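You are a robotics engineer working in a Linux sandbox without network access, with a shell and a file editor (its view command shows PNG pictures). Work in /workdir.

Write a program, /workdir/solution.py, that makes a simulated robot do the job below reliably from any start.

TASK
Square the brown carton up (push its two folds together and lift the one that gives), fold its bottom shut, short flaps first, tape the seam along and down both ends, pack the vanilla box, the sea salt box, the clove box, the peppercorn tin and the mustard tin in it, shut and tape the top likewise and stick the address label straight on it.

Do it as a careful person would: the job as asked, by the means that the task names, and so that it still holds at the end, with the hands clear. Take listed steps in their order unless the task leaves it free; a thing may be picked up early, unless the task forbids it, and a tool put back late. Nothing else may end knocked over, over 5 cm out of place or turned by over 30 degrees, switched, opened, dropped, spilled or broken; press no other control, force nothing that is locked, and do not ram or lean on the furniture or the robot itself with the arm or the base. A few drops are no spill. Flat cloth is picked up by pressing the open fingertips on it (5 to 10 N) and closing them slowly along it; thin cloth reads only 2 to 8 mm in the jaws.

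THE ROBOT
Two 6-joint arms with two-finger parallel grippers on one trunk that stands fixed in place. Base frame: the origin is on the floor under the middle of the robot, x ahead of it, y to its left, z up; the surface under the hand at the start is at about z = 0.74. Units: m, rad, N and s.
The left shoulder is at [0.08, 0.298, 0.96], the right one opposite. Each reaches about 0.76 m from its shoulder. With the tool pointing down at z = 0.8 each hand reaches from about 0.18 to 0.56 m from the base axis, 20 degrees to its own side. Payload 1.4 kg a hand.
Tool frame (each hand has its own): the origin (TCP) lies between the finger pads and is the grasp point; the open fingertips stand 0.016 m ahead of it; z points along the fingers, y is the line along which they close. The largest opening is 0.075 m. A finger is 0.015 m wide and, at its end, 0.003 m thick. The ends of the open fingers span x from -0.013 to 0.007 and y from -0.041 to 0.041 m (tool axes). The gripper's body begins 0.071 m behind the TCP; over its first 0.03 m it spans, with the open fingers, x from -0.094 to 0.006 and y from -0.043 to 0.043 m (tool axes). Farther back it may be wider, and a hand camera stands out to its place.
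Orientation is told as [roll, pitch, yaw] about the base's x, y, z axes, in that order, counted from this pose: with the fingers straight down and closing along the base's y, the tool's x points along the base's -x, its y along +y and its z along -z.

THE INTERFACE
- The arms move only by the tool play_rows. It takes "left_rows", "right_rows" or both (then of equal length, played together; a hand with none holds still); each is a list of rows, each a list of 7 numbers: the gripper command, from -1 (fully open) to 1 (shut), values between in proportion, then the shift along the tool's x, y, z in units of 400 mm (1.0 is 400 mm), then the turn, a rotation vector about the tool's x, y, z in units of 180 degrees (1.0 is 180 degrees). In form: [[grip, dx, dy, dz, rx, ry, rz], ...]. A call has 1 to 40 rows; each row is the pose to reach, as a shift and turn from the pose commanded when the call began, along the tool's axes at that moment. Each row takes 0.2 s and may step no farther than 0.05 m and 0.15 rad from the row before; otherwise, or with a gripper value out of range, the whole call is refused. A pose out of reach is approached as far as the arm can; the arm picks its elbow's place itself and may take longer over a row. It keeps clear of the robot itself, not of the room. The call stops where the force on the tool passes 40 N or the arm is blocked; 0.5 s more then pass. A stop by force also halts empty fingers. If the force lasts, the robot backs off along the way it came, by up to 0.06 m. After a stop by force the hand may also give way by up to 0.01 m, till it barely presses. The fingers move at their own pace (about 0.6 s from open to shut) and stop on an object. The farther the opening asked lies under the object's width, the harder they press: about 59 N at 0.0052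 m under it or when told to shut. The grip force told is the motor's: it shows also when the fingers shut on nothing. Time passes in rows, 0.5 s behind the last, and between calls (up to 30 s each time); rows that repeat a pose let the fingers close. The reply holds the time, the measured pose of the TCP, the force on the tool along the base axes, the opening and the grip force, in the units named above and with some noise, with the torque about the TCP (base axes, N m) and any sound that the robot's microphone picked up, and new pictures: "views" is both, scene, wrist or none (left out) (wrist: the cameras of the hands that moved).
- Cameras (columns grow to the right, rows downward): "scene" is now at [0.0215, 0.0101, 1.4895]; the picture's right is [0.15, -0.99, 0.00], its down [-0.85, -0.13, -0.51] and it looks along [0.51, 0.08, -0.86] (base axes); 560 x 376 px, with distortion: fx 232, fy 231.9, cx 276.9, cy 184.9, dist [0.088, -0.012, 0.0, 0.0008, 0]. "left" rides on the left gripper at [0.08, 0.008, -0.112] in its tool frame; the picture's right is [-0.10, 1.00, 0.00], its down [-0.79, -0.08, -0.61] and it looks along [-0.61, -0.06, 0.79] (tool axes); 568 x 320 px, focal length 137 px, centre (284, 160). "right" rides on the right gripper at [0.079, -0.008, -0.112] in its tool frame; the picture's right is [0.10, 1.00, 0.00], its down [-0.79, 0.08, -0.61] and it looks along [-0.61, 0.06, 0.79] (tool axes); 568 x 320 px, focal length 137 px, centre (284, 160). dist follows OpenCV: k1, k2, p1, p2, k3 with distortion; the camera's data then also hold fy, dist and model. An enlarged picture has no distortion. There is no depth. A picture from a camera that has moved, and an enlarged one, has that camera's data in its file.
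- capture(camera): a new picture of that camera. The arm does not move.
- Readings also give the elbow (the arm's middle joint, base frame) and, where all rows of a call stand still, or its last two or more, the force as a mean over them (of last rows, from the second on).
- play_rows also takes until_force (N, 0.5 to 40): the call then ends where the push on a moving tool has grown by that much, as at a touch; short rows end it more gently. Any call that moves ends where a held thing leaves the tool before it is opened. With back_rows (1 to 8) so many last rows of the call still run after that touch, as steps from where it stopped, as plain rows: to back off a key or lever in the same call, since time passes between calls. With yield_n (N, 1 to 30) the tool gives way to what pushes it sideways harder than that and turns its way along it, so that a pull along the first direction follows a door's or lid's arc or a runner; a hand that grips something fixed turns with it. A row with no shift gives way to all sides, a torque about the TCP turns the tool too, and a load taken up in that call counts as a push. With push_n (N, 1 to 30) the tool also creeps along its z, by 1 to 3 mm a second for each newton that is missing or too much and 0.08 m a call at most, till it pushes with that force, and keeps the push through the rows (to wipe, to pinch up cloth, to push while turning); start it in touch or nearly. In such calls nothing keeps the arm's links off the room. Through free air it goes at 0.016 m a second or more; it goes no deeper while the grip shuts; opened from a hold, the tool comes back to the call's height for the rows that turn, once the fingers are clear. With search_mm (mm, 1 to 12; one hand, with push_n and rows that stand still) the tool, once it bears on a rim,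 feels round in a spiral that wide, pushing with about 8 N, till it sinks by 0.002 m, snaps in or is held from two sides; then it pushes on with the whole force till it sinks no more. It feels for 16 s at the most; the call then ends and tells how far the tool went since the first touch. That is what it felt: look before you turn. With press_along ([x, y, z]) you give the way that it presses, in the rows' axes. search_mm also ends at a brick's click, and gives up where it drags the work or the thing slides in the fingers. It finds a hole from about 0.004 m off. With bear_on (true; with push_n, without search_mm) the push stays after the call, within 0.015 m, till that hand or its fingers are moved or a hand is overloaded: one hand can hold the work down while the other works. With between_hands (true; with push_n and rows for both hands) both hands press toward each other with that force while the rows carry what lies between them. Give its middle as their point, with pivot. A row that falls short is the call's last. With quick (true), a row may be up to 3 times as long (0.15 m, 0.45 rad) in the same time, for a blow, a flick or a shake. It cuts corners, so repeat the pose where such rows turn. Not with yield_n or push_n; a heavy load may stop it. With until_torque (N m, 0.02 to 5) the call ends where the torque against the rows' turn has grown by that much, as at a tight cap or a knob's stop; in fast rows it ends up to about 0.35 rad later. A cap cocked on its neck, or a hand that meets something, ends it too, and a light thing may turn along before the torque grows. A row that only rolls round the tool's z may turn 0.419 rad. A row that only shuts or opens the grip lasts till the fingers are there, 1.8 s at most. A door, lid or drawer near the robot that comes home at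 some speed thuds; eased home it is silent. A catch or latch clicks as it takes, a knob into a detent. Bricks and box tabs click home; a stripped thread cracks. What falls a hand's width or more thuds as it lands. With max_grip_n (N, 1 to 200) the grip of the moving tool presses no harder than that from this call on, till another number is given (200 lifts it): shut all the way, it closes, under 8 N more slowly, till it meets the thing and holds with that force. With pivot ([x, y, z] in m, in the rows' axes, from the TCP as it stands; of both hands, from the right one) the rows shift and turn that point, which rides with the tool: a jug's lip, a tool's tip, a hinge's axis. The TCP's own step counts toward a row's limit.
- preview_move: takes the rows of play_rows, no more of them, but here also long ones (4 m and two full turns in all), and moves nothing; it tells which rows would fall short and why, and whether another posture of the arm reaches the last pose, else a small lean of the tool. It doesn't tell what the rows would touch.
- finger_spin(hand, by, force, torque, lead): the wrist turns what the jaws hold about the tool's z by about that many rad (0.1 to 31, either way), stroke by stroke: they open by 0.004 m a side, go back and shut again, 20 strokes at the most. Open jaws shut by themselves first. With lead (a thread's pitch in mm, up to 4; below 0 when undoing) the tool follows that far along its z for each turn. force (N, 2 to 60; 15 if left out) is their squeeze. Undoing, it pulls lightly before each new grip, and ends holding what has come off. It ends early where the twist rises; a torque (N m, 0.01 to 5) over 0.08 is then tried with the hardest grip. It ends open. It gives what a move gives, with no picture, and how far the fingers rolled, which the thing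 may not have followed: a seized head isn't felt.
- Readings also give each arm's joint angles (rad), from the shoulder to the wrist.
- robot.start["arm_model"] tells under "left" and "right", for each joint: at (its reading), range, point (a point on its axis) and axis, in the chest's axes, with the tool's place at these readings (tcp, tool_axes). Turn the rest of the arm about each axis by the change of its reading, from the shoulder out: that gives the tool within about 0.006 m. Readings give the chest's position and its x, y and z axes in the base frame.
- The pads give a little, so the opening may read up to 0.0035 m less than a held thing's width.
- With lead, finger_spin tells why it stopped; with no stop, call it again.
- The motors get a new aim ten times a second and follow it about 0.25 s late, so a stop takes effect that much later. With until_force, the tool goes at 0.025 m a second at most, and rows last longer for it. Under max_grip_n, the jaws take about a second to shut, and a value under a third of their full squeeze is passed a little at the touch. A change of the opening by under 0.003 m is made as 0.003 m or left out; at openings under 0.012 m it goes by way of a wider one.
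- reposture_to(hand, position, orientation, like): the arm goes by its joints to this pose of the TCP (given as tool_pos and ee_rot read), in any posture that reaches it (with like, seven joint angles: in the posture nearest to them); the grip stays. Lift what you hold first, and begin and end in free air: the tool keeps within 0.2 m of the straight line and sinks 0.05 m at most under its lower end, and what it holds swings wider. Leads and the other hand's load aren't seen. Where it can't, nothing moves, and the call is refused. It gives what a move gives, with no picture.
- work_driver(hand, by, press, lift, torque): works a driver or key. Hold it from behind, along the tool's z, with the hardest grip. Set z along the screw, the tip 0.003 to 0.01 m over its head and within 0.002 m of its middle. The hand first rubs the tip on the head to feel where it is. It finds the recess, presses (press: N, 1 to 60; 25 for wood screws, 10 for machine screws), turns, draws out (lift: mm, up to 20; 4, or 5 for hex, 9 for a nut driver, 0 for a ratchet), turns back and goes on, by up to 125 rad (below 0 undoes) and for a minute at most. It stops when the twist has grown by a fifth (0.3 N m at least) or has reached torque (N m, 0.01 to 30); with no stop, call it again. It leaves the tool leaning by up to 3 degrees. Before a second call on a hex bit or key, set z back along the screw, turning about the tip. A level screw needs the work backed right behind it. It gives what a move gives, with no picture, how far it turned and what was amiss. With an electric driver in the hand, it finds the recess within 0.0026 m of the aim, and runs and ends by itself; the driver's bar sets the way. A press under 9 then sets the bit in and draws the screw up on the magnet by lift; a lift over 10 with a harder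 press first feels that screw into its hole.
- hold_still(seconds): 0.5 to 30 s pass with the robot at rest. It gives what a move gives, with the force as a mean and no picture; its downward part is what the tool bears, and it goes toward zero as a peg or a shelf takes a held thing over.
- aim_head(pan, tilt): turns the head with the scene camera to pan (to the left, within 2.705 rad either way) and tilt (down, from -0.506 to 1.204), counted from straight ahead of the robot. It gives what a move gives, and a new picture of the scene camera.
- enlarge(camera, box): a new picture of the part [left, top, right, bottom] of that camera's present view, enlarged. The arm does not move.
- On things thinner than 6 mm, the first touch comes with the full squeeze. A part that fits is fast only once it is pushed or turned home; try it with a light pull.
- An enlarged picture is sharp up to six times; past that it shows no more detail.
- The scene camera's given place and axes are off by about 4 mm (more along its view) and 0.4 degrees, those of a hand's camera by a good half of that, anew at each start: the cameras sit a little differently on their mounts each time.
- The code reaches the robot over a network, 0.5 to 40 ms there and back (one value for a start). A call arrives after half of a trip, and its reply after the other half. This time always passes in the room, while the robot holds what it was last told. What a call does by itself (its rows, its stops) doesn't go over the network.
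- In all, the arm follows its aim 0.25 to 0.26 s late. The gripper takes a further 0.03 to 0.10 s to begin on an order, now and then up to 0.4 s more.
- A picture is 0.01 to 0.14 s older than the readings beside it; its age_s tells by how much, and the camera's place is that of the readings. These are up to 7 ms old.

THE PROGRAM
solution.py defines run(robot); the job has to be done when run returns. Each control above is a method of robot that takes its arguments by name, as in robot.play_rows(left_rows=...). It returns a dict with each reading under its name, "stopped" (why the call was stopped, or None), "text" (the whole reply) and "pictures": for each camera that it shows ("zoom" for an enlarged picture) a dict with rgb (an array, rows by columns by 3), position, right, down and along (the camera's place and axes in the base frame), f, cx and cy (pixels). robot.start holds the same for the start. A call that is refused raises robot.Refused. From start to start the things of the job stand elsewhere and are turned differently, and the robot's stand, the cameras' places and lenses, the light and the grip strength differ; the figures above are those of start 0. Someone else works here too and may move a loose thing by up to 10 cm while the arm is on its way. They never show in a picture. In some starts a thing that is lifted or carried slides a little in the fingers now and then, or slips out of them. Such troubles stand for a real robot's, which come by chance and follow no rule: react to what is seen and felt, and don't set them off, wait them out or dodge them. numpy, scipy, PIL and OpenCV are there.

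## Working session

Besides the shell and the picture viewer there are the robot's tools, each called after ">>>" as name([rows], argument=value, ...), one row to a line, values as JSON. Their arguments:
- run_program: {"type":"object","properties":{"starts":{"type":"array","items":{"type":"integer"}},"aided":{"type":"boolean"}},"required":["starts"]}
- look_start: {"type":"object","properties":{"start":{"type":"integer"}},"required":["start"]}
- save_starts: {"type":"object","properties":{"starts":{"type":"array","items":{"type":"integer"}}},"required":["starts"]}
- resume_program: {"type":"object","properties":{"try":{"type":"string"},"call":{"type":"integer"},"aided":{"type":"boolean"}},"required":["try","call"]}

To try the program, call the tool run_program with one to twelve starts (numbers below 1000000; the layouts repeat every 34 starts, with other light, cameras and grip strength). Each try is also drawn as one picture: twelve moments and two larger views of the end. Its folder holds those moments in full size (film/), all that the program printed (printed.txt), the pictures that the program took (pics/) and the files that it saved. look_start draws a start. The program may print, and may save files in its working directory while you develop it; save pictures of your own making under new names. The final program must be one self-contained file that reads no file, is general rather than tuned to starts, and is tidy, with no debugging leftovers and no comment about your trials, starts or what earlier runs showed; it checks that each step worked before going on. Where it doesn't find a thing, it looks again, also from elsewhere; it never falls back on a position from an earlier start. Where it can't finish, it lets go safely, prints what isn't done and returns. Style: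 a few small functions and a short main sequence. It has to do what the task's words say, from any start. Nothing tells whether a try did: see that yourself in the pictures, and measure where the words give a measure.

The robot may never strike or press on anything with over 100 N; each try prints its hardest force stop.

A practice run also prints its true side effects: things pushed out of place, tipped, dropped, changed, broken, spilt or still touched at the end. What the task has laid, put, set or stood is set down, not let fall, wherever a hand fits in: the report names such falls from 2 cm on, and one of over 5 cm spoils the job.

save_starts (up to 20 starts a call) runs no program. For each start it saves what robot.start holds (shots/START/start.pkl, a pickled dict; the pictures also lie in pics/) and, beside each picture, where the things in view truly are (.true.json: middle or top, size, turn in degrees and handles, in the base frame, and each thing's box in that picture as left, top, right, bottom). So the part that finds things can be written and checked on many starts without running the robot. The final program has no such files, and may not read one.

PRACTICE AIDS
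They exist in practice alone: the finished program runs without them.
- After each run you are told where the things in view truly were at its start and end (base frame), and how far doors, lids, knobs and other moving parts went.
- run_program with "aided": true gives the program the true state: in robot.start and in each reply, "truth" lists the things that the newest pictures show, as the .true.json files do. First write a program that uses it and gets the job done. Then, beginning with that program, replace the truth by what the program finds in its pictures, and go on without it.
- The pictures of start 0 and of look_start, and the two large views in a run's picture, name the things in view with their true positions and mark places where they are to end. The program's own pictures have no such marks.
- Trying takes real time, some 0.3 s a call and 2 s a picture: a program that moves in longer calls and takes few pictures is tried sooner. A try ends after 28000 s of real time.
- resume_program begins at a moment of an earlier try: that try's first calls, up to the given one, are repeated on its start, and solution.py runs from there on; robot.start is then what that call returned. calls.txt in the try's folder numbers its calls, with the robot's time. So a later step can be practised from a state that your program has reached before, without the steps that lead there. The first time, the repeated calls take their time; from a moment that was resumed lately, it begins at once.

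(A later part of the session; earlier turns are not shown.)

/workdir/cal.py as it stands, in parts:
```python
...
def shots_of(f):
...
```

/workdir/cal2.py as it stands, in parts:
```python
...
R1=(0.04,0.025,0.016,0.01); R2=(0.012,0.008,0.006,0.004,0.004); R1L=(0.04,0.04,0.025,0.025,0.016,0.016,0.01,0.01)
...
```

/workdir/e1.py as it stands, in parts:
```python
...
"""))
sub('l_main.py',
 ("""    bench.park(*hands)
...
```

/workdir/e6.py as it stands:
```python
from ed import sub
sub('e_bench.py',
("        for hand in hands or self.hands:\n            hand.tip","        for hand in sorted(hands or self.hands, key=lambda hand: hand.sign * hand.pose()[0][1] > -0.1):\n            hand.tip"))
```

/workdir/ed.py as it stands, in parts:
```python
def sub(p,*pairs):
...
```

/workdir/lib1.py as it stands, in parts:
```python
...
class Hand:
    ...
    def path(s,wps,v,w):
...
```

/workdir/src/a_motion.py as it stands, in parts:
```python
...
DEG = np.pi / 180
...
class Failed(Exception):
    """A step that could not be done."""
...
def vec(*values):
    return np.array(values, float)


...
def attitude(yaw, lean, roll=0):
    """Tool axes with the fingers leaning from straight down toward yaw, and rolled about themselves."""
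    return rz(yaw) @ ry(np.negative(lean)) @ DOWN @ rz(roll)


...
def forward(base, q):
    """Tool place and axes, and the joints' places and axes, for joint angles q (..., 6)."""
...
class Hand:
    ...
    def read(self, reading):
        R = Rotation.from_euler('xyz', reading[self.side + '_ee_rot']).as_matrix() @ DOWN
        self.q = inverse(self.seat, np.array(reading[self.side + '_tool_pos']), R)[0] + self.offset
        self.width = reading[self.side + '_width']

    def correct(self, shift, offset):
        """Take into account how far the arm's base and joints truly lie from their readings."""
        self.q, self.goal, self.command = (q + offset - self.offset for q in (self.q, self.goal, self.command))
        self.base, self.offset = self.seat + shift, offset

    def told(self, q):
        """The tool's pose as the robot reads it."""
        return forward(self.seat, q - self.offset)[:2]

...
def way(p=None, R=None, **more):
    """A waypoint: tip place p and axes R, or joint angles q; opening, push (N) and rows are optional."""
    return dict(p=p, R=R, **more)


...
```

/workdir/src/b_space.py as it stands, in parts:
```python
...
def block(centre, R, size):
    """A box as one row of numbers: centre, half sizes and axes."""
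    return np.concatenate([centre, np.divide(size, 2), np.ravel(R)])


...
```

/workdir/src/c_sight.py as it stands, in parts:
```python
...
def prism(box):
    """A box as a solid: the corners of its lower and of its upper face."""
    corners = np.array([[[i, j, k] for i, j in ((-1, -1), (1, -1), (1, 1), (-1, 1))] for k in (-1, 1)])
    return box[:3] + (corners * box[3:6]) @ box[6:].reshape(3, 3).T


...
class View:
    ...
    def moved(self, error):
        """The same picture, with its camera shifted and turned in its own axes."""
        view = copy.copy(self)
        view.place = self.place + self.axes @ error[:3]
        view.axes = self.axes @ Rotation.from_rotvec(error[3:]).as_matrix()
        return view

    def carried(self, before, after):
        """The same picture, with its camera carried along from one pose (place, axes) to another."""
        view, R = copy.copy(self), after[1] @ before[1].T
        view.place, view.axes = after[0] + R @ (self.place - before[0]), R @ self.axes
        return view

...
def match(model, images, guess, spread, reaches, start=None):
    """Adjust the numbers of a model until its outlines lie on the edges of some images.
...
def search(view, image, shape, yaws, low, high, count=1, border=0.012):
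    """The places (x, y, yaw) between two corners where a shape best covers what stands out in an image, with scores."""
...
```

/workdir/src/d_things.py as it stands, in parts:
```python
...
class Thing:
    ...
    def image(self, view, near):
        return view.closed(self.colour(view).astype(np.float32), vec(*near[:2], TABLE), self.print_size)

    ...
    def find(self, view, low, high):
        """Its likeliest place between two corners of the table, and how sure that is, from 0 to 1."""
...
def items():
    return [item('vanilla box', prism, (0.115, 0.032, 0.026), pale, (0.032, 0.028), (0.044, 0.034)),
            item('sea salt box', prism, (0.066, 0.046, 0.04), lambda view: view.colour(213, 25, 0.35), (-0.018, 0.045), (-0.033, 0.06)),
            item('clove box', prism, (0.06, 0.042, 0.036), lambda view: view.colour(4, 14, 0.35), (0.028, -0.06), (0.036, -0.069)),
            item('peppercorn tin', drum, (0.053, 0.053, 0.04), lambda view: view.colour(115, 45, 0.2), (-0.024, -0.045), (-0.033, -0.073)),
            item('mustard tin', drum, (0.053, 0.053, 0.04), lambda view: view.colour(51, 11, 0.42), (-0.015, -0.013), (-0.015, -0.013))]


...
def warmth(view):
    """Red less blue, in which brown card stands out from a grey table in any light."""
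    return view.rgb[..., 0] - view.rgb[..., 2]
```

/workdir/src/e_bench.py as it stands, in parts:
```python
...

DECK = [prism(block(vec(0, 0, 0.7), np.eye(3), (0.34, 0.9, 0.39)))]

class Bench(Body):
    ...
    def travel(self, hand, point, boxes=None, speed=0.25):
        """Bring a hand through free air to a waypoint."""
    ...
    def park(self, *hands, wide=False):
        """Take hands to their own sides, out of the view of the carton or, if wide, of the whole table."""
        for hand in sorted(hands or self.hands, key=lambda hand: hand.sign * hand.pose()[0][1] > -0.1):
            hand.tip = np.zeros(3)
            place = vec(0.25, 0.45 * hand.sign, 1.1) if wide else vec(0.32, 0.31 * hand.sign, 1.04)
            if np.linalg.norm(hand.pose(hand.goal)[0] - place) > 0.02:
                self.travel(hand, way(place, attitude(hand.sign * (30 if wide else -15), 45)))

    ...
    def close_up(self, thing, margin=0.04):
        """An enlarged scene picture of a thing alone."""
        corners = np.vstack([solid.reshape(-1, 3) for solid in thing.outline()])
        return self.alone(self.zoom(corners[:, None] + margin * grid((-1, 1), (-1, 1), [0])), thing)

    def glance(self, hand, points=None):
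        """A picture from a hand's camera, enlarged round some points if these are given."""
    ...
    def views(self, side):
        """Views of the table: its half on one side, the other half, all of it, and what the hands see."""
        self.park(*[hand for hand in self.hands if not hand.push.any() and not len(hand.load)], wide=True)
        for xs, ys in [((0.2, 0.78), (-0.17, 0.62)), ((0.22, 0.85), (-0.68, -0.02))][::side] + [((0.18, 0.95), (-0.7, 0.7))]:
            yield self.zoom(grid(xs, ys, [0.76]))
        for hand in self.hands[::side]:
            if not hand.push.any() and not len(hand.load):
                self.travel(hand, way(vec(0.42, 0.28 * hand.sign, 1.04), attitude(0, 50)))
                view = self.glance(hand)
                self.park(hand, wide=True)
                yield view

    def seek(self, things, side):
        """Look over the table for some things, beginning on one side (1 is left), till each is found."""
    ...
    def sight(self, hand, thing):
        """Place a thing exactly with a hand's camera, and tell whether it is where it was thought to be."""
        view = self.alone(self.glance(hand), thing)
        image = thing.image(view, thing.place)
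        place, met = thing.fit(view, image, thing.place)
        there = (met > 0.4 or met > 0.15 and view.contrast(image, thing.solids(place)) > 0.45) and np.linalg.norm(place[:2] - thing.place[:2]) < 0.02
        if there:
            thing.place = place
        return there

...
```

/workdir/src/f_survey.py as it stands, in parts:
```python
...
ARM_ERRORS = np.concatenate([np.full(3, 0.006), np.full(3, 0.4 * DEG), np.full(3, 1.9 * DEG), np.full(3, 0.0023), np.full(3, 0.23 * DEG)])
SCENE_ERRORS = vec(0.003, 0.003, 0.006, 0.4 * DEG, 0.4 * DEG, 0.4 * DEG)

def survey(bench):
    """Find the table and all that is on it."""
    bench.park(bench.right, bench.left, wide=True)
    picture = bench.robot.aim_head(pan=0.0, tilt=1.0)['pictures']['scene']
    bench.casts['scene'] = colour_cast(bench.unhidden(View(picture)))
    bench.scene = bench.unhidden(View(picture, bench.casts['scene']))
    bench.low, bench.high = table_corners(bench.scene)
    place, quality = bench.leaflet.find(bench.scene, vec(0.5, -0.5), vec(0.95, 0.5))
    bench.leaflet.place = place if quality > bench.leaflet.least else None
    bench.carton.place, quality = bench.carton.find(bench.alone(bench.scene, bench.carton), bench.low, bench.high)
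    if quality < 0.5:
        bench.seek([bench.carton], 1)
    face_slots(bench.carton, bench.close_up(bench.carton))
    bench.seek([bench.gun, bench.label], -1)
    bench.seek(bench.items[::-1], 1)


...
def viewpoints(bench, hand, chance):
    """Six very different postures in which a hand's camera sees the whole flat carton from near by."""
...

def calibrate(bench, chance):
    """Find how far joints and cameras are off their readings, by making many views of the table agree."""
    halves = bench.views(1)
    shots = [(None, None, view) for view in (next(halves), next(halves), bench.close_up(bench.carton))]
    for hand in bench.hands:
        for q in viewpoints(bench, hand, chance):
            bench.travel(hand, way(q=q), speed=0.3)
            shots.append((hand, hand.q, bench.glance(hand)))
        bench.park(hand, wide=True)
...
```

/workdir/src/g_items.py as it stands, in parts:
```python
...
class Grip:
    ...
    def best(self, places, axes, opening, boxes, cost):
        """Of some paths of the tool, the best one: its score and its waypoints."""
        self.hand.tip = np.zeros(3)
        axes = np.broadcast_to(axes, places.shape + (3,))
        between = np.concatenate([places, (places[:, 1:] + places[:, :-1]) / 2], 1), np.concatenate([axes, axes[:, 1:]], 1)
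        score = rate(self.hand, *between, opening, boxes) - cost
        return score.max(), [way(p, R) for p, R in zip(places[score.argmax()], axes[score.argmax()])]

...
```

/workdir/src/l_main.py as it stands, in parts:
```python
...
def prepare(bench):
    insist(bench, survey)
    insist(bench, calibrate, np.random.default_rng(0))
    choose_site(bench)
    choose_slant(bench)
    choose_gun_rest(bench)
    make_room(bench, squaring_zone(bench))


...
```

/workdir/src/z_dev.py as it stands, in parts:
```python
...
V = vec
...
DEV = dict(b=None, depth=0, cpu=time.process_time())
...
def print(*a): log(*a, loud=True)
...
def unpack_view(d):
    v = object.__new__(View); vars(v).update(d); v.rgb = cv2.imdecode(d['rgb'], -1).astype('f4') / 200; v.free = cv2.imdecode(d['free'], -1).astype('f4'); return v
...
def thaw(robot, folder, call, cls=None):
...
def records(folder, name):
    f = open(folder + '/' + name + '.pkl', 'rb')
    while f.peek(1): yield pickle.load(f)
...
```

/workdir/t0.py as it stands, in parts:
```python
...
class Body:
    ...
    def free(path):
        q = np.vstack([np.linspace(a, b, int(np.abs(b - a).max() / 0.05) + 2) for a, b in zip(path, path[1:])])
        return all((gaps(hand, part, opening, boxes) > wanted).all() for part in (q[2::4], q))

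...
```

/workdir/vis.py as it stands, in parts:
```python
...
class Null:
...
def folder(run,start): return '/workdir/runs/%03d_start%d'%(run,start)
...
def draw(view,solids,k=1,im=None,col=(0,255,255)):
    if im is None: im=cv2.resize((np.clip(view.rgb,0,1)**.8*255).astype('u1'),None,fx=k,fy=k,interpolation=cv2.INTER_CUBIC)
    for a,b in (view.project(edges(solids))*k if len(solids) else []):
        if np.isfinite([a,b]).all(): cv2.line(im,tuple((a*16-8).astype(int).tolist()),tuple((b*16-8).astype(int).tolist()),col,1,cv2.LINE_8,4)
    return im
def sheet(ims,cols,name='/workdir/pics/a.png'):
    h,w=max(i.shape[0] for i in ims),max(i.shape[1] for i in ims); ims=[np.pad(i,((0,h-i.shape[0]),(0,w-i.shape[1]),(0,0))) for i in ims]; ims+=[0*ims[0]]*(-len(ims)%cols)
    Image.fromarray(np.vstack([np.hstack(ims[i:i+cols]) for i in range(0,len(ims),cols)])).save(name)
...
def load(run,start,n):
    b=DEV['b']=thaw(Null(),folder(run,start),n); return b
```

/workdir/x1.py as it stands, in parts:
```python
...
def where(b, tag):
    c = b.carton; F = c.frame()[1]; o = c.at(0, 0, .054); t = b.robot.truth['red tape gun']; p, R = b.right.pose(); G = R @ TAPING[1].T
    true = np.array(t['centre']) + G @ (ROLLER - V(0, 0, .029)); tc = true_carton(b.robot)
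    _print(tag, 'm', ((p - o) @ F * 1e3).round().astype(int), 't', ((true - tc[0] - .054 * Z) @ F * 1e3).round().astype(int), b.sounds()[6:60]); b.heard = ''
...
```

View /workdir/pics/a.png

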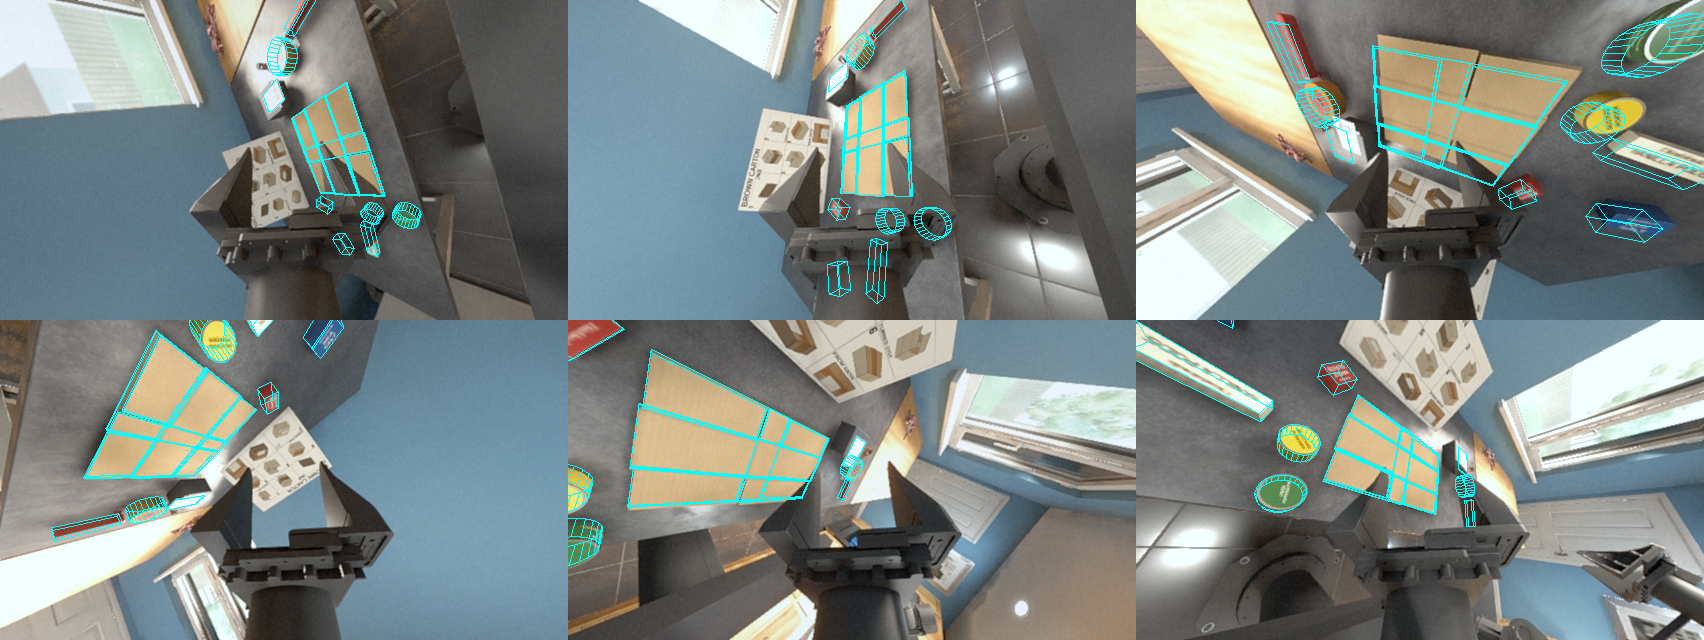

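```bash
cd /workdir && cat > cal8.py <<'EOF'
from cal import *
from multiprocessing import Pool
np.set_printoptions(precision=1,suppress=True,linewidth=200)
def solve(b,shots,play,R1=(0.04,0.025,0.016,0.01),R2=(0.012,0.008,0.006,0.004,0.004)):
    things = b.things(b.leaflet); N=len(things)
    def views(numbers):
        for (hand, q, view),d in zip(shots,numbers[36:51]):
            errors = numbers[6:21] if hand is b.left else numbers[21:36]
            yield view.moved(numbers[:6]) if hand is None else view.carried(hand.told(q), forward(hand.seat + errors[:3], q + errors[3:9]+d*np.eye(6)[3])[:2]).moved(errors[9:])
    guess = np.concatenate([np.zeros(51)] + [t.place for t in things])
    spread = np.concatenate([SCENE_ERRORS, ARM_ERRORS, ARM_ERRORS,np.full(15,play*DEG)] + [(0.02, 0.02, 5)] * len(things))
    def fit(used,reaches,numbers):
        def model(numbers):
            solids = [t.solids(p) for t, p in zip(used, numbers[51:].reshape(-1, 3))]
            return [(view, parts) for view in views(numbers) for parts in solids]
        images = [warmth(view) if t is b.carton else t.image(view, t.place) for _, _, view in shots for t in used]
        n,met=match(model, images, guess, spread, reaches, numbers)
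        return n,met.reshape(len(shots),-1)
    n,m=fit(things[:1],R1,guess); n[54:].reshape(-1,3)[:,:2]+=(n-guess)[51:53]
    return fit(things,R2,n)
def judge(b,a,later,n):
    things=b.things(b.leaflet); places=dict(zip([t.name for t in things],n[51:].reshape(-1,3))); out={0:[],1:[]}; seen=set()
    for k,i,v,s in later:
        h=s['hands'][i]; hand=a.hands[i]; e=n[6:21] if i==0 else n[21:36]; e0=a.errors[hand.side]
        old=forward(h['base'],h['q'])[:2]; new=forward(hand.seat+e[:3],h['q']-h['offset']+e[3:9])[:2]
        w=v.moved(-e0).carried(old,new).moved(e[9:])
        for t,p in zip((a.leaflet,a.gun,a.label,*a.items),s['places']):
            if t is a.leaflet or (t.name,i) in seen or np.abs(p-t.place).max()>1e-9 or np.linalg.norm(p[:2]-old[0][:2])>.1 or t is a.label: continue
            seen.add((t.name,i)); got,met=t.fit(w,t.image(w,places[t.name]),places[t.name])
            if met>.5: out[i].append((got-places[t.name])[:2]*1e3)
    return out
def job(f):
    b,shots,later,a=shots_of(f); shots=shots[-15:]; R=[]
    for play in PLAYS:
        n,m=solve(b,shots,play); R.append((n,m,judge(b,a,later,n)))
    return f,R
PLAYS=(1e-5,0.5,1.0)
if __name__=='__main__':
    fs=[f for f in sorted(glob.glob('/workdir/runs/06[467]_*')) if '064' not in f or f[-2:] in ('00','74','76','79','80','85')]; A=[]
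    for f,R in Pool(2).imap(job,fs):
        A.append((f,R)); print(f[14:],' | '.join('%.2f/%.2f L%s R%s'%(m[3:,0].min(),m[3:,1:].mean(),*[np.mean(o[i],0).round() if o[i] else '-' for i in (0,1)]) for n,m,o in R),flush=True)
    pickle.dump(A,open('/tmp/cal8.pkl','wb'))
    for k,p in enumerate(PLAYS):
        E=np.array([e for f,R in A if '149' not in f for i in (0,1) for e in R[k][2][i]]); print(p,len(E),E.mean(0),E.std(0),np.percentile(np.linalg.norm(E,axis=1),(50,90,99)))
EOF
time python cal8.py
```

```text
064_start100 0.67/0.37 L[2. 3.] R[-2. -7.] | 0.82/0.38 L[2. 3.] R[-1. -9.] | 0.84/0.38 L[2. 3.] R[-1. -9.]
064_start74 0.78/0.57 L[0. 1.] R[ 2. -3.] | 0.81/0.58 L[1. 2.] R[ 0. -2.] | 0.81/0.58 L[1. 2.] R[ 0. -2.]
064_start76 0.87/0.59 L[1. 4.] R[ 3. -5.] | 0.84/0.60 L[0. 5.] R[ 0. -6.] | 0.83/0.60 L[-0.  6.] R[ 0. -6.]
064_start79 0.64/0.60 L[1. 4.] R[ 1. -3.] | 0.75/0.62 L[1. 6.] R[-2. -3.] | 0.75/0.62 L[1. 6.] R[-2. -3.]
064_start80 0.52/0.46 L[1. 1.] R[ 4. -3.] | 0.64/0.47 L[1. 4.] R[ 3. -4.] | 0.64/0.46 L[-0.  4.] R[ 3. -4.]
064_start85 0.79/0.56 L[1. 3.] R[ 4. -3.] | 0.81/0.58 L[2. 2.] R[ 5. -0.] | 0.82/0.58 L[2. 2.] R[ 6. -1.]
066_start105 0.10/0.56 L[-0.  5.] R[ 3. -1.] | 0.57/0.57 L[-4.  5.] R[ 4. -2.] | 0.57/0.57 L[-3.  5.] R[ 4. -2.]
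066_start70 0.77/0.61 L[1. 2.] R[ 7. -5.] | 0.73/0.62 L[-3.  4.] R[ 6. -3.] | 0.73/0.62 L[-3.  4.] R[ 5. -2.]
066_start75 0.73/0.40 L[3. 3.] R[-3. -0.] | 0.77/0.41 L[0. 1.] R[-3. -1.] | 0.77/0.41 L[0. 1.] R[-3. -2.]
066_start78 0.63/0.53 L[-1.  2.] R- | 0.62/0.54 L[-3.  2.] R- | 0.62/0.54 L[-3.  2.] R-
066_start82 0.79/0.57 L[2. 2.] R[ 5. -3.] | 0.71/0.58 L[ 4. -0.] R[ 2. -3.] | 0.71/0.58 L[ 5. -1.] R[ 2. -3.]
066_start83 0.66/0.58 L[1. 4.] R- | 0.76/0.58 L[1. 7.] R- | 0.75/0.58 L[2. 7.] R-
066_start84 0.80/0.51 L[2. 2.] R[ 1. -1.] | 0.80/0.54 L[-1.  3.] R[ 2. -8.] | 0.80/0.54 L[-1.  3.] R[ 3. -9.]
066_start88 0.76/0.53 L[2. 4.] R[ 4. -5.] | 0.81/0.54 L[2. 2.] R[ 4. -3.] | 0.81/0.54 L[3. 2.] R[ 4. -3.]
066_start93 0.78/0.54 L[-0.  1.] R[ 3. -1.] | 0.81/0.55 L[-0.  3.] R[ 4. -4.] | 0.81/0.55 L[-1.  3.] R[ 4. -4.]
066_start94 0.81/0.56 L[1. 1.] R[1. 2.] | 0.82/0.56 L[-0. -0.] R[ 0. -1.] | 0.82/0.56 L[-0. -0.] R[ 1. -1.]
066_start95 0.71/0.55 L[1. 2.] R[ 4. -3.] | 0.76/0.56 L[1. 1.] R[ 2. -3.] | 0.76/0.55 L[1. 0.] R[ 2. -3.]
066_start96 0.80/0.55 L[3. 1.] R[ 4. -6.] | 0.79/0.56 L[-1.  3.] R[ 1. -7.] | 0.79/0.56 L[-2.  3.] R[ 0. -7.]
067_start140 0.51/0.57 L[ 1. -1.] R[ 3. -1.] | 0.63/0.59 L[ 2. -2.] R[ 0. -5.] | 0.64/0.59 L[ 2. -2.] R[ 0. -5.]
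1e-05 105 [1.5 1.4] [2.1 2.8] [3.5 6.2 8.3]
0.5 105 [0.6 1.6] [2.8 3.6] [4.2 7.4 9. ]
1.0 105 [0.6 1.6] [2.8 3.6] [4.2 7.3 9.4]Exception ignored in: <function Pool.__del__ at 0x7f4baecd2fc0>
Traceback (most recent call last):
OSError: [Errno 9] Bad file descriptor

real	5m24.727s
user	10m39.433s
sys	0m1.794s
```

```bash
cd /workdir && python - <<'EOF'
s=open('cal8.py').read()
s=s.replace("n[54:].reshape(-1,3)[:,:2]+=(n-guess)[51:53]\n","n[54:].reshape(-1,3)[:,:2]+=(n-guess)[51:53]\n    global DEVI; DEVI=n[39:51]/DEG; loose=np.abs(n[36:51])>1.2*DEG; spread[36:51]*=np.where(loose,2,1e-4); n[36:51]*=loose\n")
s=s.replace("R.append((n,m,judge(b,a,later,n)))","R.append((n,m,judge(b,a,later,n))); np.abs(DEVI).max()>.8 and print('   ',f[14:],DEVI)")
s=s.replace("PLAYS=(1e-5,0.5,1.0)","PLAYS=(1.0,)").replace("if '064' not in f or f[-2:] in ('00','74','76','79','80','85')]","if '146' not in f and ('064' not in f or f[-2:] in ('00','74','76','79','80','85'))]")
s=s.replace("'%.2f/%.2f L%s R%s'%(m[3:,0].min(),","'%.2f %.2f/%.2f L%s R%s'%(m[3:,0].min(),m[3:,0].reshape(2,-1).mean(1).min(),")
open('cal8.py','w').write(s)
EOF
time python cal8.py 2>&1 | grep -v "^ *File\|self\." 
```

```text
064_start100 0.67 0.89/0.36 L[2. 3.] R[-2. -7.]
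064_start74 0.79 0.91/0.57 L[0. 1.] R[ 2. -2.]
064_start76 0.87 0.93/0.59 L[1. 4.] R[ 3. -5.]
064_start79 0.63 0.86/0.60 L[0. 4.] R[ 1. -3.]
064_start80 0.52 0.78/0.46 L[1. 1.] R[ 4. -3.]
064_start85 0.80 0.89/0.56 L[1. 3.] R[ 4. -3.]
066_start105 0.57 0.86/0.56 L[0. 4.] R[ 3. -1.]
066_start70 0.76 0.86/0.60 L[1. 2.] R[ 7. -5.]
066_start75 0.72 0.88/0.40 L[3. 3.] R[-3. -0.]
066_start78 0.63 0.83/0.53 L[-1.  2.] R-
066_start82 0.79 0.91/0.57 L[2. 2.] R[ 5. -3.]
066_start83 0.67 0.91/0.58 L[1. 4.] R-
066_start84 0.80 0.91/0.51 L[2. 2.] R[ 1. -1.]
066_start88 0.74 0.87/0.53 L[2. 4.] R[ 4. -5.]
066_start93 0.78 0.91/0.54 L[-0.  1.] R[ 3. -1.]
066_start94 0.81 0.94/0.56 L[1. 1.] R[1. 2.]
066_start95 0.70 0.88/0.55 L[1. 2.] R[ 4. -3.]
066_start96 0.80 0.87/0.55 L[3. 1.] R[ 4. -6.]
067_start140 0.50 0.80/0.57 L[ 1. -1.] R[ 3. -1.]
067_start149 0.73 0.89/0.53 L[ 6. -3.] R[ 4. -3.]
067_start154 0.62 0.84/0.45 L[3. 1.] R-
067_start155 0.61 0.76/0.53 L[7. 2.] R-
067_start157 0.55 0.80/0.48 L[2. 2.] R[ 5. -2.]
067_start159 0.56 0.82/0.47 L[-1.  3.] R[ 2. -3.]
067_start160 0.48 0.75/0.58 L[-3. -0.] R[0. 1.]
067_start165 0.77 0.90/0.48 L[0. 3.] R[2. 0.]
067_start166 0.63 0.91/0.63 L[-1.  1.] R[2. 0.]
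067_start167 0.83 0.89/0.56 L[0. 3.] R[ 5. -4.]
    067_start149 [ 0.1 -0.3 -2.3  0.4  0.7  0.5 -0.1  0.1 -0.2 -0.1  0.4  0.2]
067_start169 0.59 0.72/0.50 L[-1.  2.] R[-2. -5.]
1.0 152 [1.2 1.4] [2.4 2.8] [3.4 6.2 8.6]
real	3m2.062s
user	5m48.576s
sys	0m1.484s
```

```bash
cd /workdir && cat runs/067_start146/log.txt | cut -c1-200 | head -30; python - <<'EOF'
from vis import *
f=folder(67,146); V_=list(records(f,'views')); print([(n,k) for n,k,_,_ in V_][:20])
b=DEV['b']=thaw(Null(),f,V_[6][3]) if os.path.exists(f+'/fixed.pkl') else None
ims=[]
for n,k,pv,st in V_[3:9]:
    v=unpack_view(pv); im=(np.clip(v.rgb,0,1)**.8*255*(0.6+0.4*v.free[...,None])).astype('u1'); 
    t=items()[0]; ims.append(draw(v,t.solids(V(.218,.292,-88)),im=np.ascontiguousarray(im)))
sheet(ims,3)
EOF
```

```text
#0 0s prepare
 #0 0s survey
  #5 6s seek tape(-3,-1,1) addr(-4,-2,0)
  #14 26s FAILED survey cannot find the vanilla box
  #14 26s end survey 
 #14 26s Trying again: cannot find the vanilla box
 #14 26s let_go False
  #19 34s end let_go TRUE[0.439 0.123 0.819] y-5.7 up+y tilt0 sh178.0 bot 0,0,0,? top 0,0,?,?
 #19 34s survey
  #24 39s seek tape(-3,-1,1) addr(-4,-2,0)
  #33 60s FAILED survey cannot find the vanilla box
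  #33 60s end survey 
 #33 60s Trying again: cannot find the vanilla box
 #33 60s let_go False
  #38 68s end let_go TRUE[0.439 0.123 0.819] y-5.7 up+y tilt0 sh178.0 bot 0,0,0,? top 0,0,?,?
 #38 68s survey
  #43 73s seek tape(-3,-1,1) addr(-4,-2,0)
  #52 94s FAILED survey cannot find the vanilla box
  #52 94s end survey 
 #52 94s Trying again: cannot find the vanilla box
 #52 94s let_go False
  #57 102s end let_go TRUE[0.439 0.123 0.819] y-5.7 up+y tilt0 sh178.0 bot 0,0,0,? top 0,0,?,?
 #57 102s survey
  #62 107s seek tape(-3,-1,1) addr(-4,-2,0)
  #71 128s FAILED survey cannot find the vanilla box
  #71 128s end survey 
 #71 128s Trying again: cannot find the vanilla box
 #71 128s let_go False
  #76 136s end let_go TRUE[0.439 0.123 0.819] y-5.7 up+y tilt0 sh178.0 bot 0,0,0,? top 0,0,?,?
 #76 136s survey
[(4, 'zoom'), (5, 'zoom'), (6, 'zoom'), (7, 'zoom'), (8, 'zoom'), (10, 'glance'), (13, 'glance'), (23, 'zoom'), (24, 'zoom'), (25, 'zoom'), (26, 'zoom'), (27, 'zoom'), (29, 'glance'), (32, 'glance'), (42, 'zoom'), (43, 'zoom'), (44, 'zoom'), (45, 'zoom'), (46, 'zoom'), (48, 'glance')]
```

View /workdir/pics/a.png

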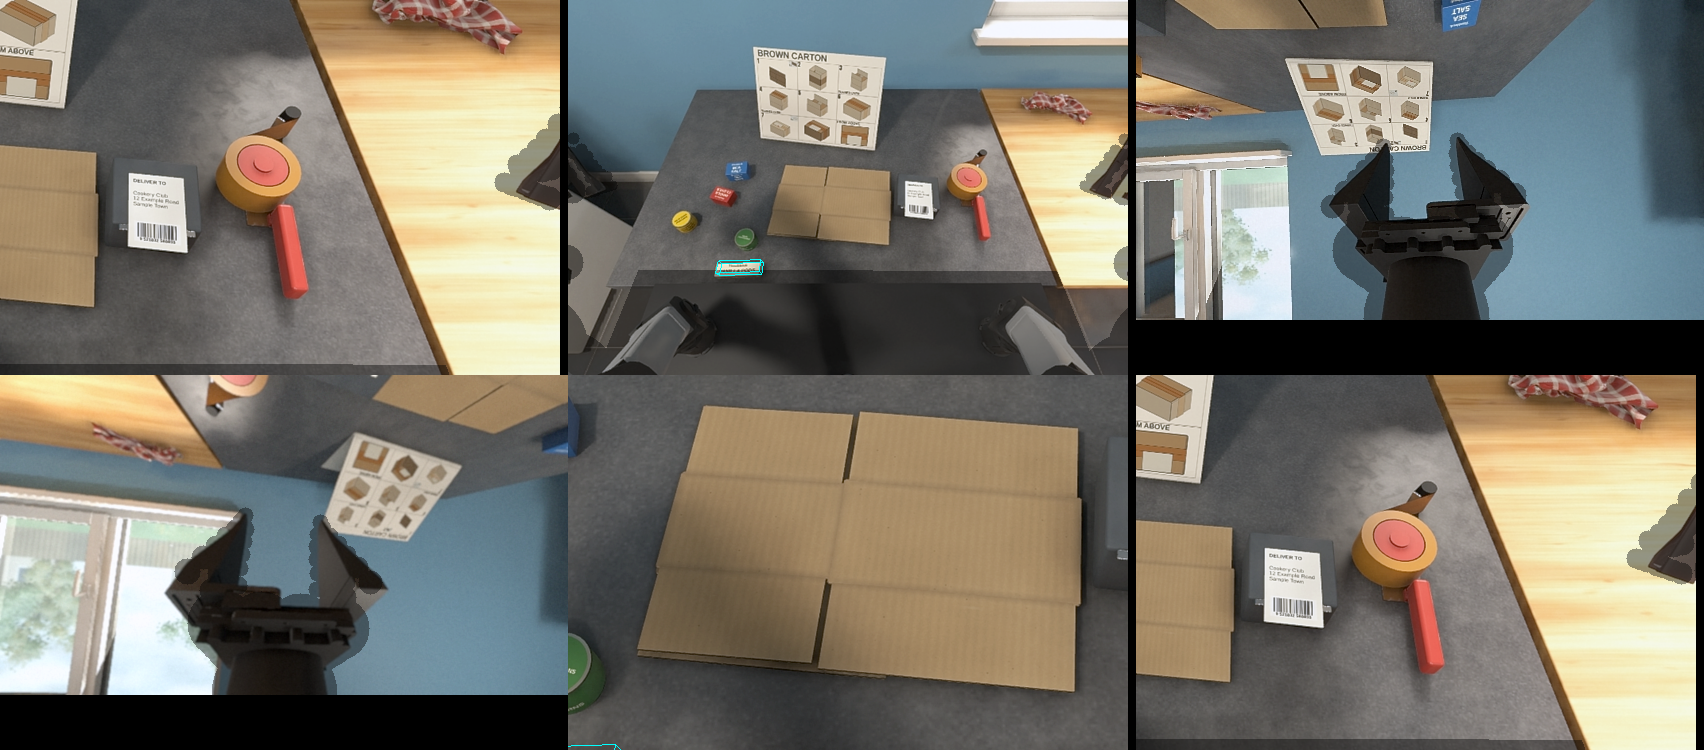

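```bash
cd /workdir && grep -n "TRUNK =" -A3 src/b_space.py | cut -c1-250; python - <<'EOF'
from ed import sub
sub('e_bench.py',("DECK = [prism(block(vec(0, 0, 0.7), np.eye(3), (0.34, 0.9, 0.39)))]","DECK = [prism(block(vec(0, 0, 0.7), np.eye(3), (0.28, 0.9, 0.39)))]"),
("way(vec(0.42, 0.28 * hand.sign, 1.04), attitude(0, 50))","way(vec(0.3, 0.25 * hand.sign, 0.98), attitude(0, 0))"))
sub('f_survey.py',(("def calibrate(bench, chance):","        thing.place = place\n"),'''def reconcile(bench, things, shots):
    """The errors of the scene camera and of both arms, and the places of some things, with which some shots agree best.
    A wrist that gravity does not load may lie anywhere in its play, so a shot that stands out keeps a pitch of its own."""
    def views(numbers):
        for (hand, q, view), play in zip(shots, numbers[36:51]):
            errors = numbers[6:21] if hand is bench.left else numbers[21:36]
            if hand is None:
                yield view.moved(numbers[:6])
            else:
                yield view.carried(hand.told(q), forward(hand.seat + errors[:3], q + errors[3:9] + vec(0, 0, 0, play, 0, 0))[:2]).moved(errors[9:])

    def fit(used, reaches, start):
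        def model(numbers):
            solids = [thing.solids(place) for thing, place in zip(used, numbers[51:].reshape(-1, 3))]
            return [(view, parts) for view in views(numbers) for parts in solids]

        images = [warmth(view) if thing is bench.carton else thing.image(view, thing.place) for _, _, view in shots for thing in used]
        return match(model, images, guess, spread, reaches, start)

    guess = np.concatenate([np.zeros(51)] + [thing.place for thing in things])
    spread = np.concatenate([SCENE_ERRORS, ARM_ERRORS, ARM_ERRORS, np.full(15, DEG)] + [(0.02, 0.02, 5)] * len(things))
    numbers, _ = fit(things[:1], (0.04, 0.025, 0.016, 0.01), guess)
    numbers[54:].reshape(-1, 3)[:, :2] += (numbers - guess)[51:53]
    loose = np.abs(numbers[36:51]) > 1.2 * DEG
    numbers[36:51] *= loose
    spread[36:51] *= np.where(loose, 2, 1e-4)
    numbers, met = fit(things, (0.012, 0.008, 0.006, 0.004, 0.004), numbers)
    return numbers[:6], numbers[6:36].reshape(2, -1), numbers[51:].reshape(-1, 3), met[3 * len(things)::len(things)].reshape(2, -1).mean(1).min()


def calibrate(bench, chance, demands):
    """Find how far joints and cameras are off their readings, by making many views of the table agree."""
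    halves, things = bench.views(1), bench.things(bench.leaflet)
    shots = [(None, None, view) for view in (next(halves), next(halves), bench.close_up(bench.carton))]
    for hand in bench.hands:
        for q in viewpoints(bench, hand, chance):
            bench.travel(hand, way(q=q), speed=0.3)
            shots.append((hand, hand.q, bench.glance(hand)))
        bench.park(hand, wide=True)
    scene, arms, places, agreement = reconcile(bench, things, shots)
    if agreement < next(demands):
        bench.seek(things, 1)
        raise Failed('the views of the carton do not agree')
    bench.errors['scene'] = scene
    for hand, errors in zip(bench.hands, arms):
        hand.correct(errors[:3], errors[3:9])
        bench.errors[hand.side] = errors[9:]
    for thing, place in zip(things, places):
        thing.place = place
'''))
sub('l_main.py',("np.random.default_rng(0))","np.random.default_rng(0), iter((0.66, 0.62, 0.55, 0.5, 0.4)))"))
EOF
tail -22 src/f_survey.py | head -40; cat ed.py
```

```text
13:TRUNK = [block(vec(0, 0, 0.7), np.eye(3), (0.355, 0.915, 0.405)), block(vec(-0.005, 0, 1.25), np.eye(3), (0.1, 0.1, 0.7)),
14-         *(block(vec(0.07, y, 0.94), np.eye(3), (0.13, 0.14, 0.13)) for y in (-0.3, 0.3))]
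15-MOTOR = np.array([[-0.035, 0, 0, 0.032]] + [[*rx(angle) @ vec(-0.059, 0.021, 0), 0.012] for angle in range(0, 360, 45)])
16-


def calibrate(bench, chance, demands):
    """Find how far joints and cameras are off their readings, by making many views of the table agree."""
    halves, things = bench.views(1), bench.things(bench.leaflet)
    shots = [(None, None, view) for view in (next(halves), next(halves), bench.close_up(bench.carton))]
    for hand in bench.hands:
        for q in viewpoints(bench, hand, chance):
            bench.travel(hand, way(q=q), speed=0.3)
            shots.append((hand, hand.q, bench.glance(hand)))
        bench.park(hand, wide=True)
    scene, arms, places, agreement = reconcile(bench, things, shots)
    if agreement < next(demands):
        bench.seek(things, 1)
        raise Failed('the views of the carton do not agree')
    bench.errors['scene'] = scene
    for hand, errors in zip(bench.hands, arms):
        hand.correct(errors[:3], errors[3:9])
        bench.errors[hand.side] = errors[9:]
    for thing, place in zip(things, places):
        thing.place = place
        thing.place = place
def sub(p,*pairs):
    p='/workdir/src/'+p; s=open(p).read()
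    for a,b in pairs:
        if isinstance(a,tuple):
            i=s.index(a[0]); j=s.index(a[1],i+1) if a[1] else len(s); s=s[:i]+b+s[j:]
        else:
            assert s.count(a)==1,(p,a,s.count(a)); s=s.replace(a,b)
    open(p,'w').write(s)
```

```bash
cd /workdir && python - <<'EOF'
from ed import sub
sub('f_survey.py',("        thing.place = place\n        thing.place = place\n","        thing.place = place\n"),("        bench.seek(things, 1)\n        raise Failed('the views","        survey(bench)\n        raise Failed('the views"))
EOF
python - <<'EOF'
from vis import *
LAY=pickle.load(open('layouts.pkl','rb')); print({i:round(float(d['low'][0]),2) for i,d in LAY.items()})
ims=[]
for f in sorted(glob.glob('runs/06[67]_*')):
    if not os.path.exists(f+'/fixed.pkl'): continue
    s=int(f.split('start')[1])
    if s%34 in LAY and LAY[s%34]['low'][0]<.195 and len(ims)<4:
        v=unpack_view(next(records(f,'fixed'))['scene']); v.rgb=v.rgb*1.8; print(s)
        im=draw(v,DECK,2); im=draw(v,[prism(block(vec(0,0,.7),np.eye(3),(.34,.9,.39)))],2,im,(255,255,0)); ims.append(im[420:,100:1020])
sheet(ims,2)
EOF
```

```text
{1: 0.2, 2: 0.34, 3: 0.24, 5: 0.29, 7: 0.23, 10: 0.19, 14: 0.33, 18: 0.19, 19: 0.2, 26: 0.28, 27: 0.2, 32: 0.25, 0: 0.3, 4: 0.34, 6: 0.24, 8: 0.29, 9: 0.19, 11: 0.24, 12: 0.28, 13: 0.28, 15: 0.24, 16: 0.19, 17: 0.29, 20: 0.29, 21: 0.24, 22: 0.29, 23: 0.24, 24: 0.34, 25: 0.24, 28: 0.29, 29: 0.24, 30: 0.28, 31: 0.28, 33: 0.19}
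78
84
154
169
```

View /workdir/pics/a.png

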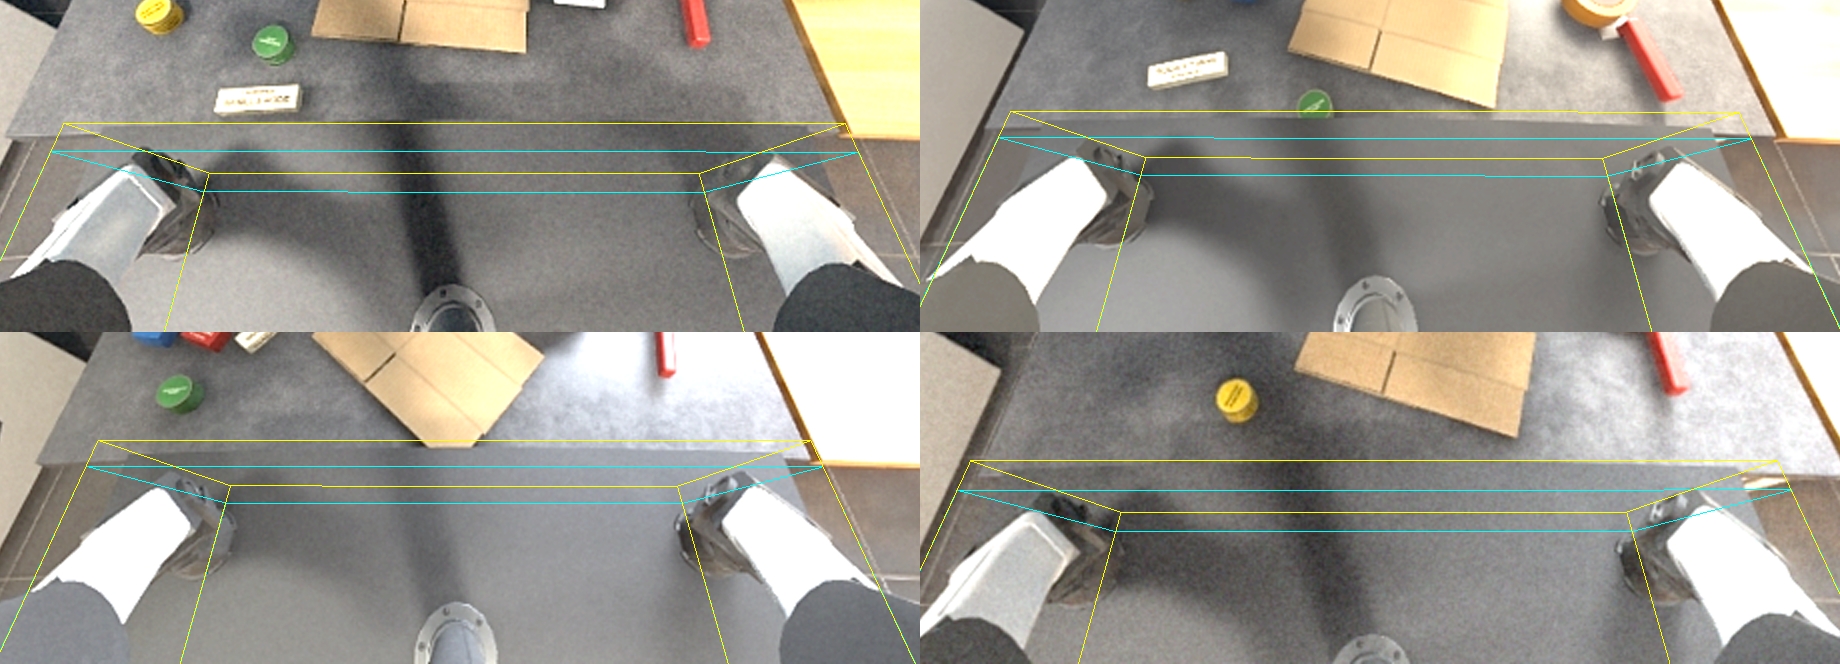

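```bash
cd /workdir && python - <<'EOF'
from ed import sub
sub('e_bench.py',("(0.28, 0.9, 0.39)","(0.34, 0.9, 0.39)"))
EOF
cat runs/067_start146/pics/00[0-9]_scene.json | cut -c1-900; echo; grep -o "chest position[^|]*|[^|]*" runs/067_start146/replies.txt | head -1;  python - <<'EOF'
from vis import *
f=folder(67,146); V_=list(records(f,'views')); ims=[]; t=items()[0]
for n,k,pv,st in V_[2:5:2]:
    v=unpack_view(pv); print(n,v.place); v.rgb=v.rgb*1.6; im=draw(v,DECK,2,col=(255,255,0)); ims.append(im[400:,:700])
    p,q=t.find(v,V(.16,-.5),V(.9,.7)); print(p,q)
    im=t.image(v,V(.5,0)); print(t.fit(v,im,V(.218,.292,92)), next(search(v,im,t.solids,t.yaws,V(.17,.24),V(.27,.34))))
sheet(ims,2)
EOF
```

```text
{"position": [0.0118, 0.0225, 1.4835], "right": [0.363, -0.9318, 0.0], "down": [-0.8403, -0.3274, -0.432], "along": [0.4026, 0.1568, -0.9019], "f": 210.6, "cx": 276.9, "cy": 184.9, "fy": 210.6, "dist": [0.088, -0.012, 0.0, 0.0008, 0], "model": "radial", "age_s": 0.033}{"position": [0.0244, 0.0002, 1.4918], "right": [0.0027, -1.0, 0.0], "down": [-0.8408, -0.0022, -0.5413], "along": [0.5413, 0.0014, -0.8408], "f": 210.6, "cx": 276.9, "cy": 184.9, "fy": 210.6, "dist": [0.088, -0.012, 0.0, 0.0008, 0], "model": "radial", "age_s": 0.048}

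chest position: [0.0, 0.0001, 0.9599] | chest axes: [[1.0, 0.0, 0.0], [0.0, 1.0, 0.0], [0.0, 0.0, 1.0]] 
6 [0.024 0.    1.492]
[  0.433  -0.2   172.712] 0.7992486014856889
(array([ 0.21 ,  0.293, 92.431]), np.float64(0.9573332303941942)) (array([ 0.23 ,  0.296, 90.   ]), np.float32(0.3449484))
8 [0.024 0.    1.492]
[  0.697  -0.091 171.437] 0.661691367758413
(array([ 0.21 ,  0.293, 92.311]), np.float64(0.9285045282836247)) (array([ 0.234,  0.3  , 90.   ]), np.float32(0.3096193))
```

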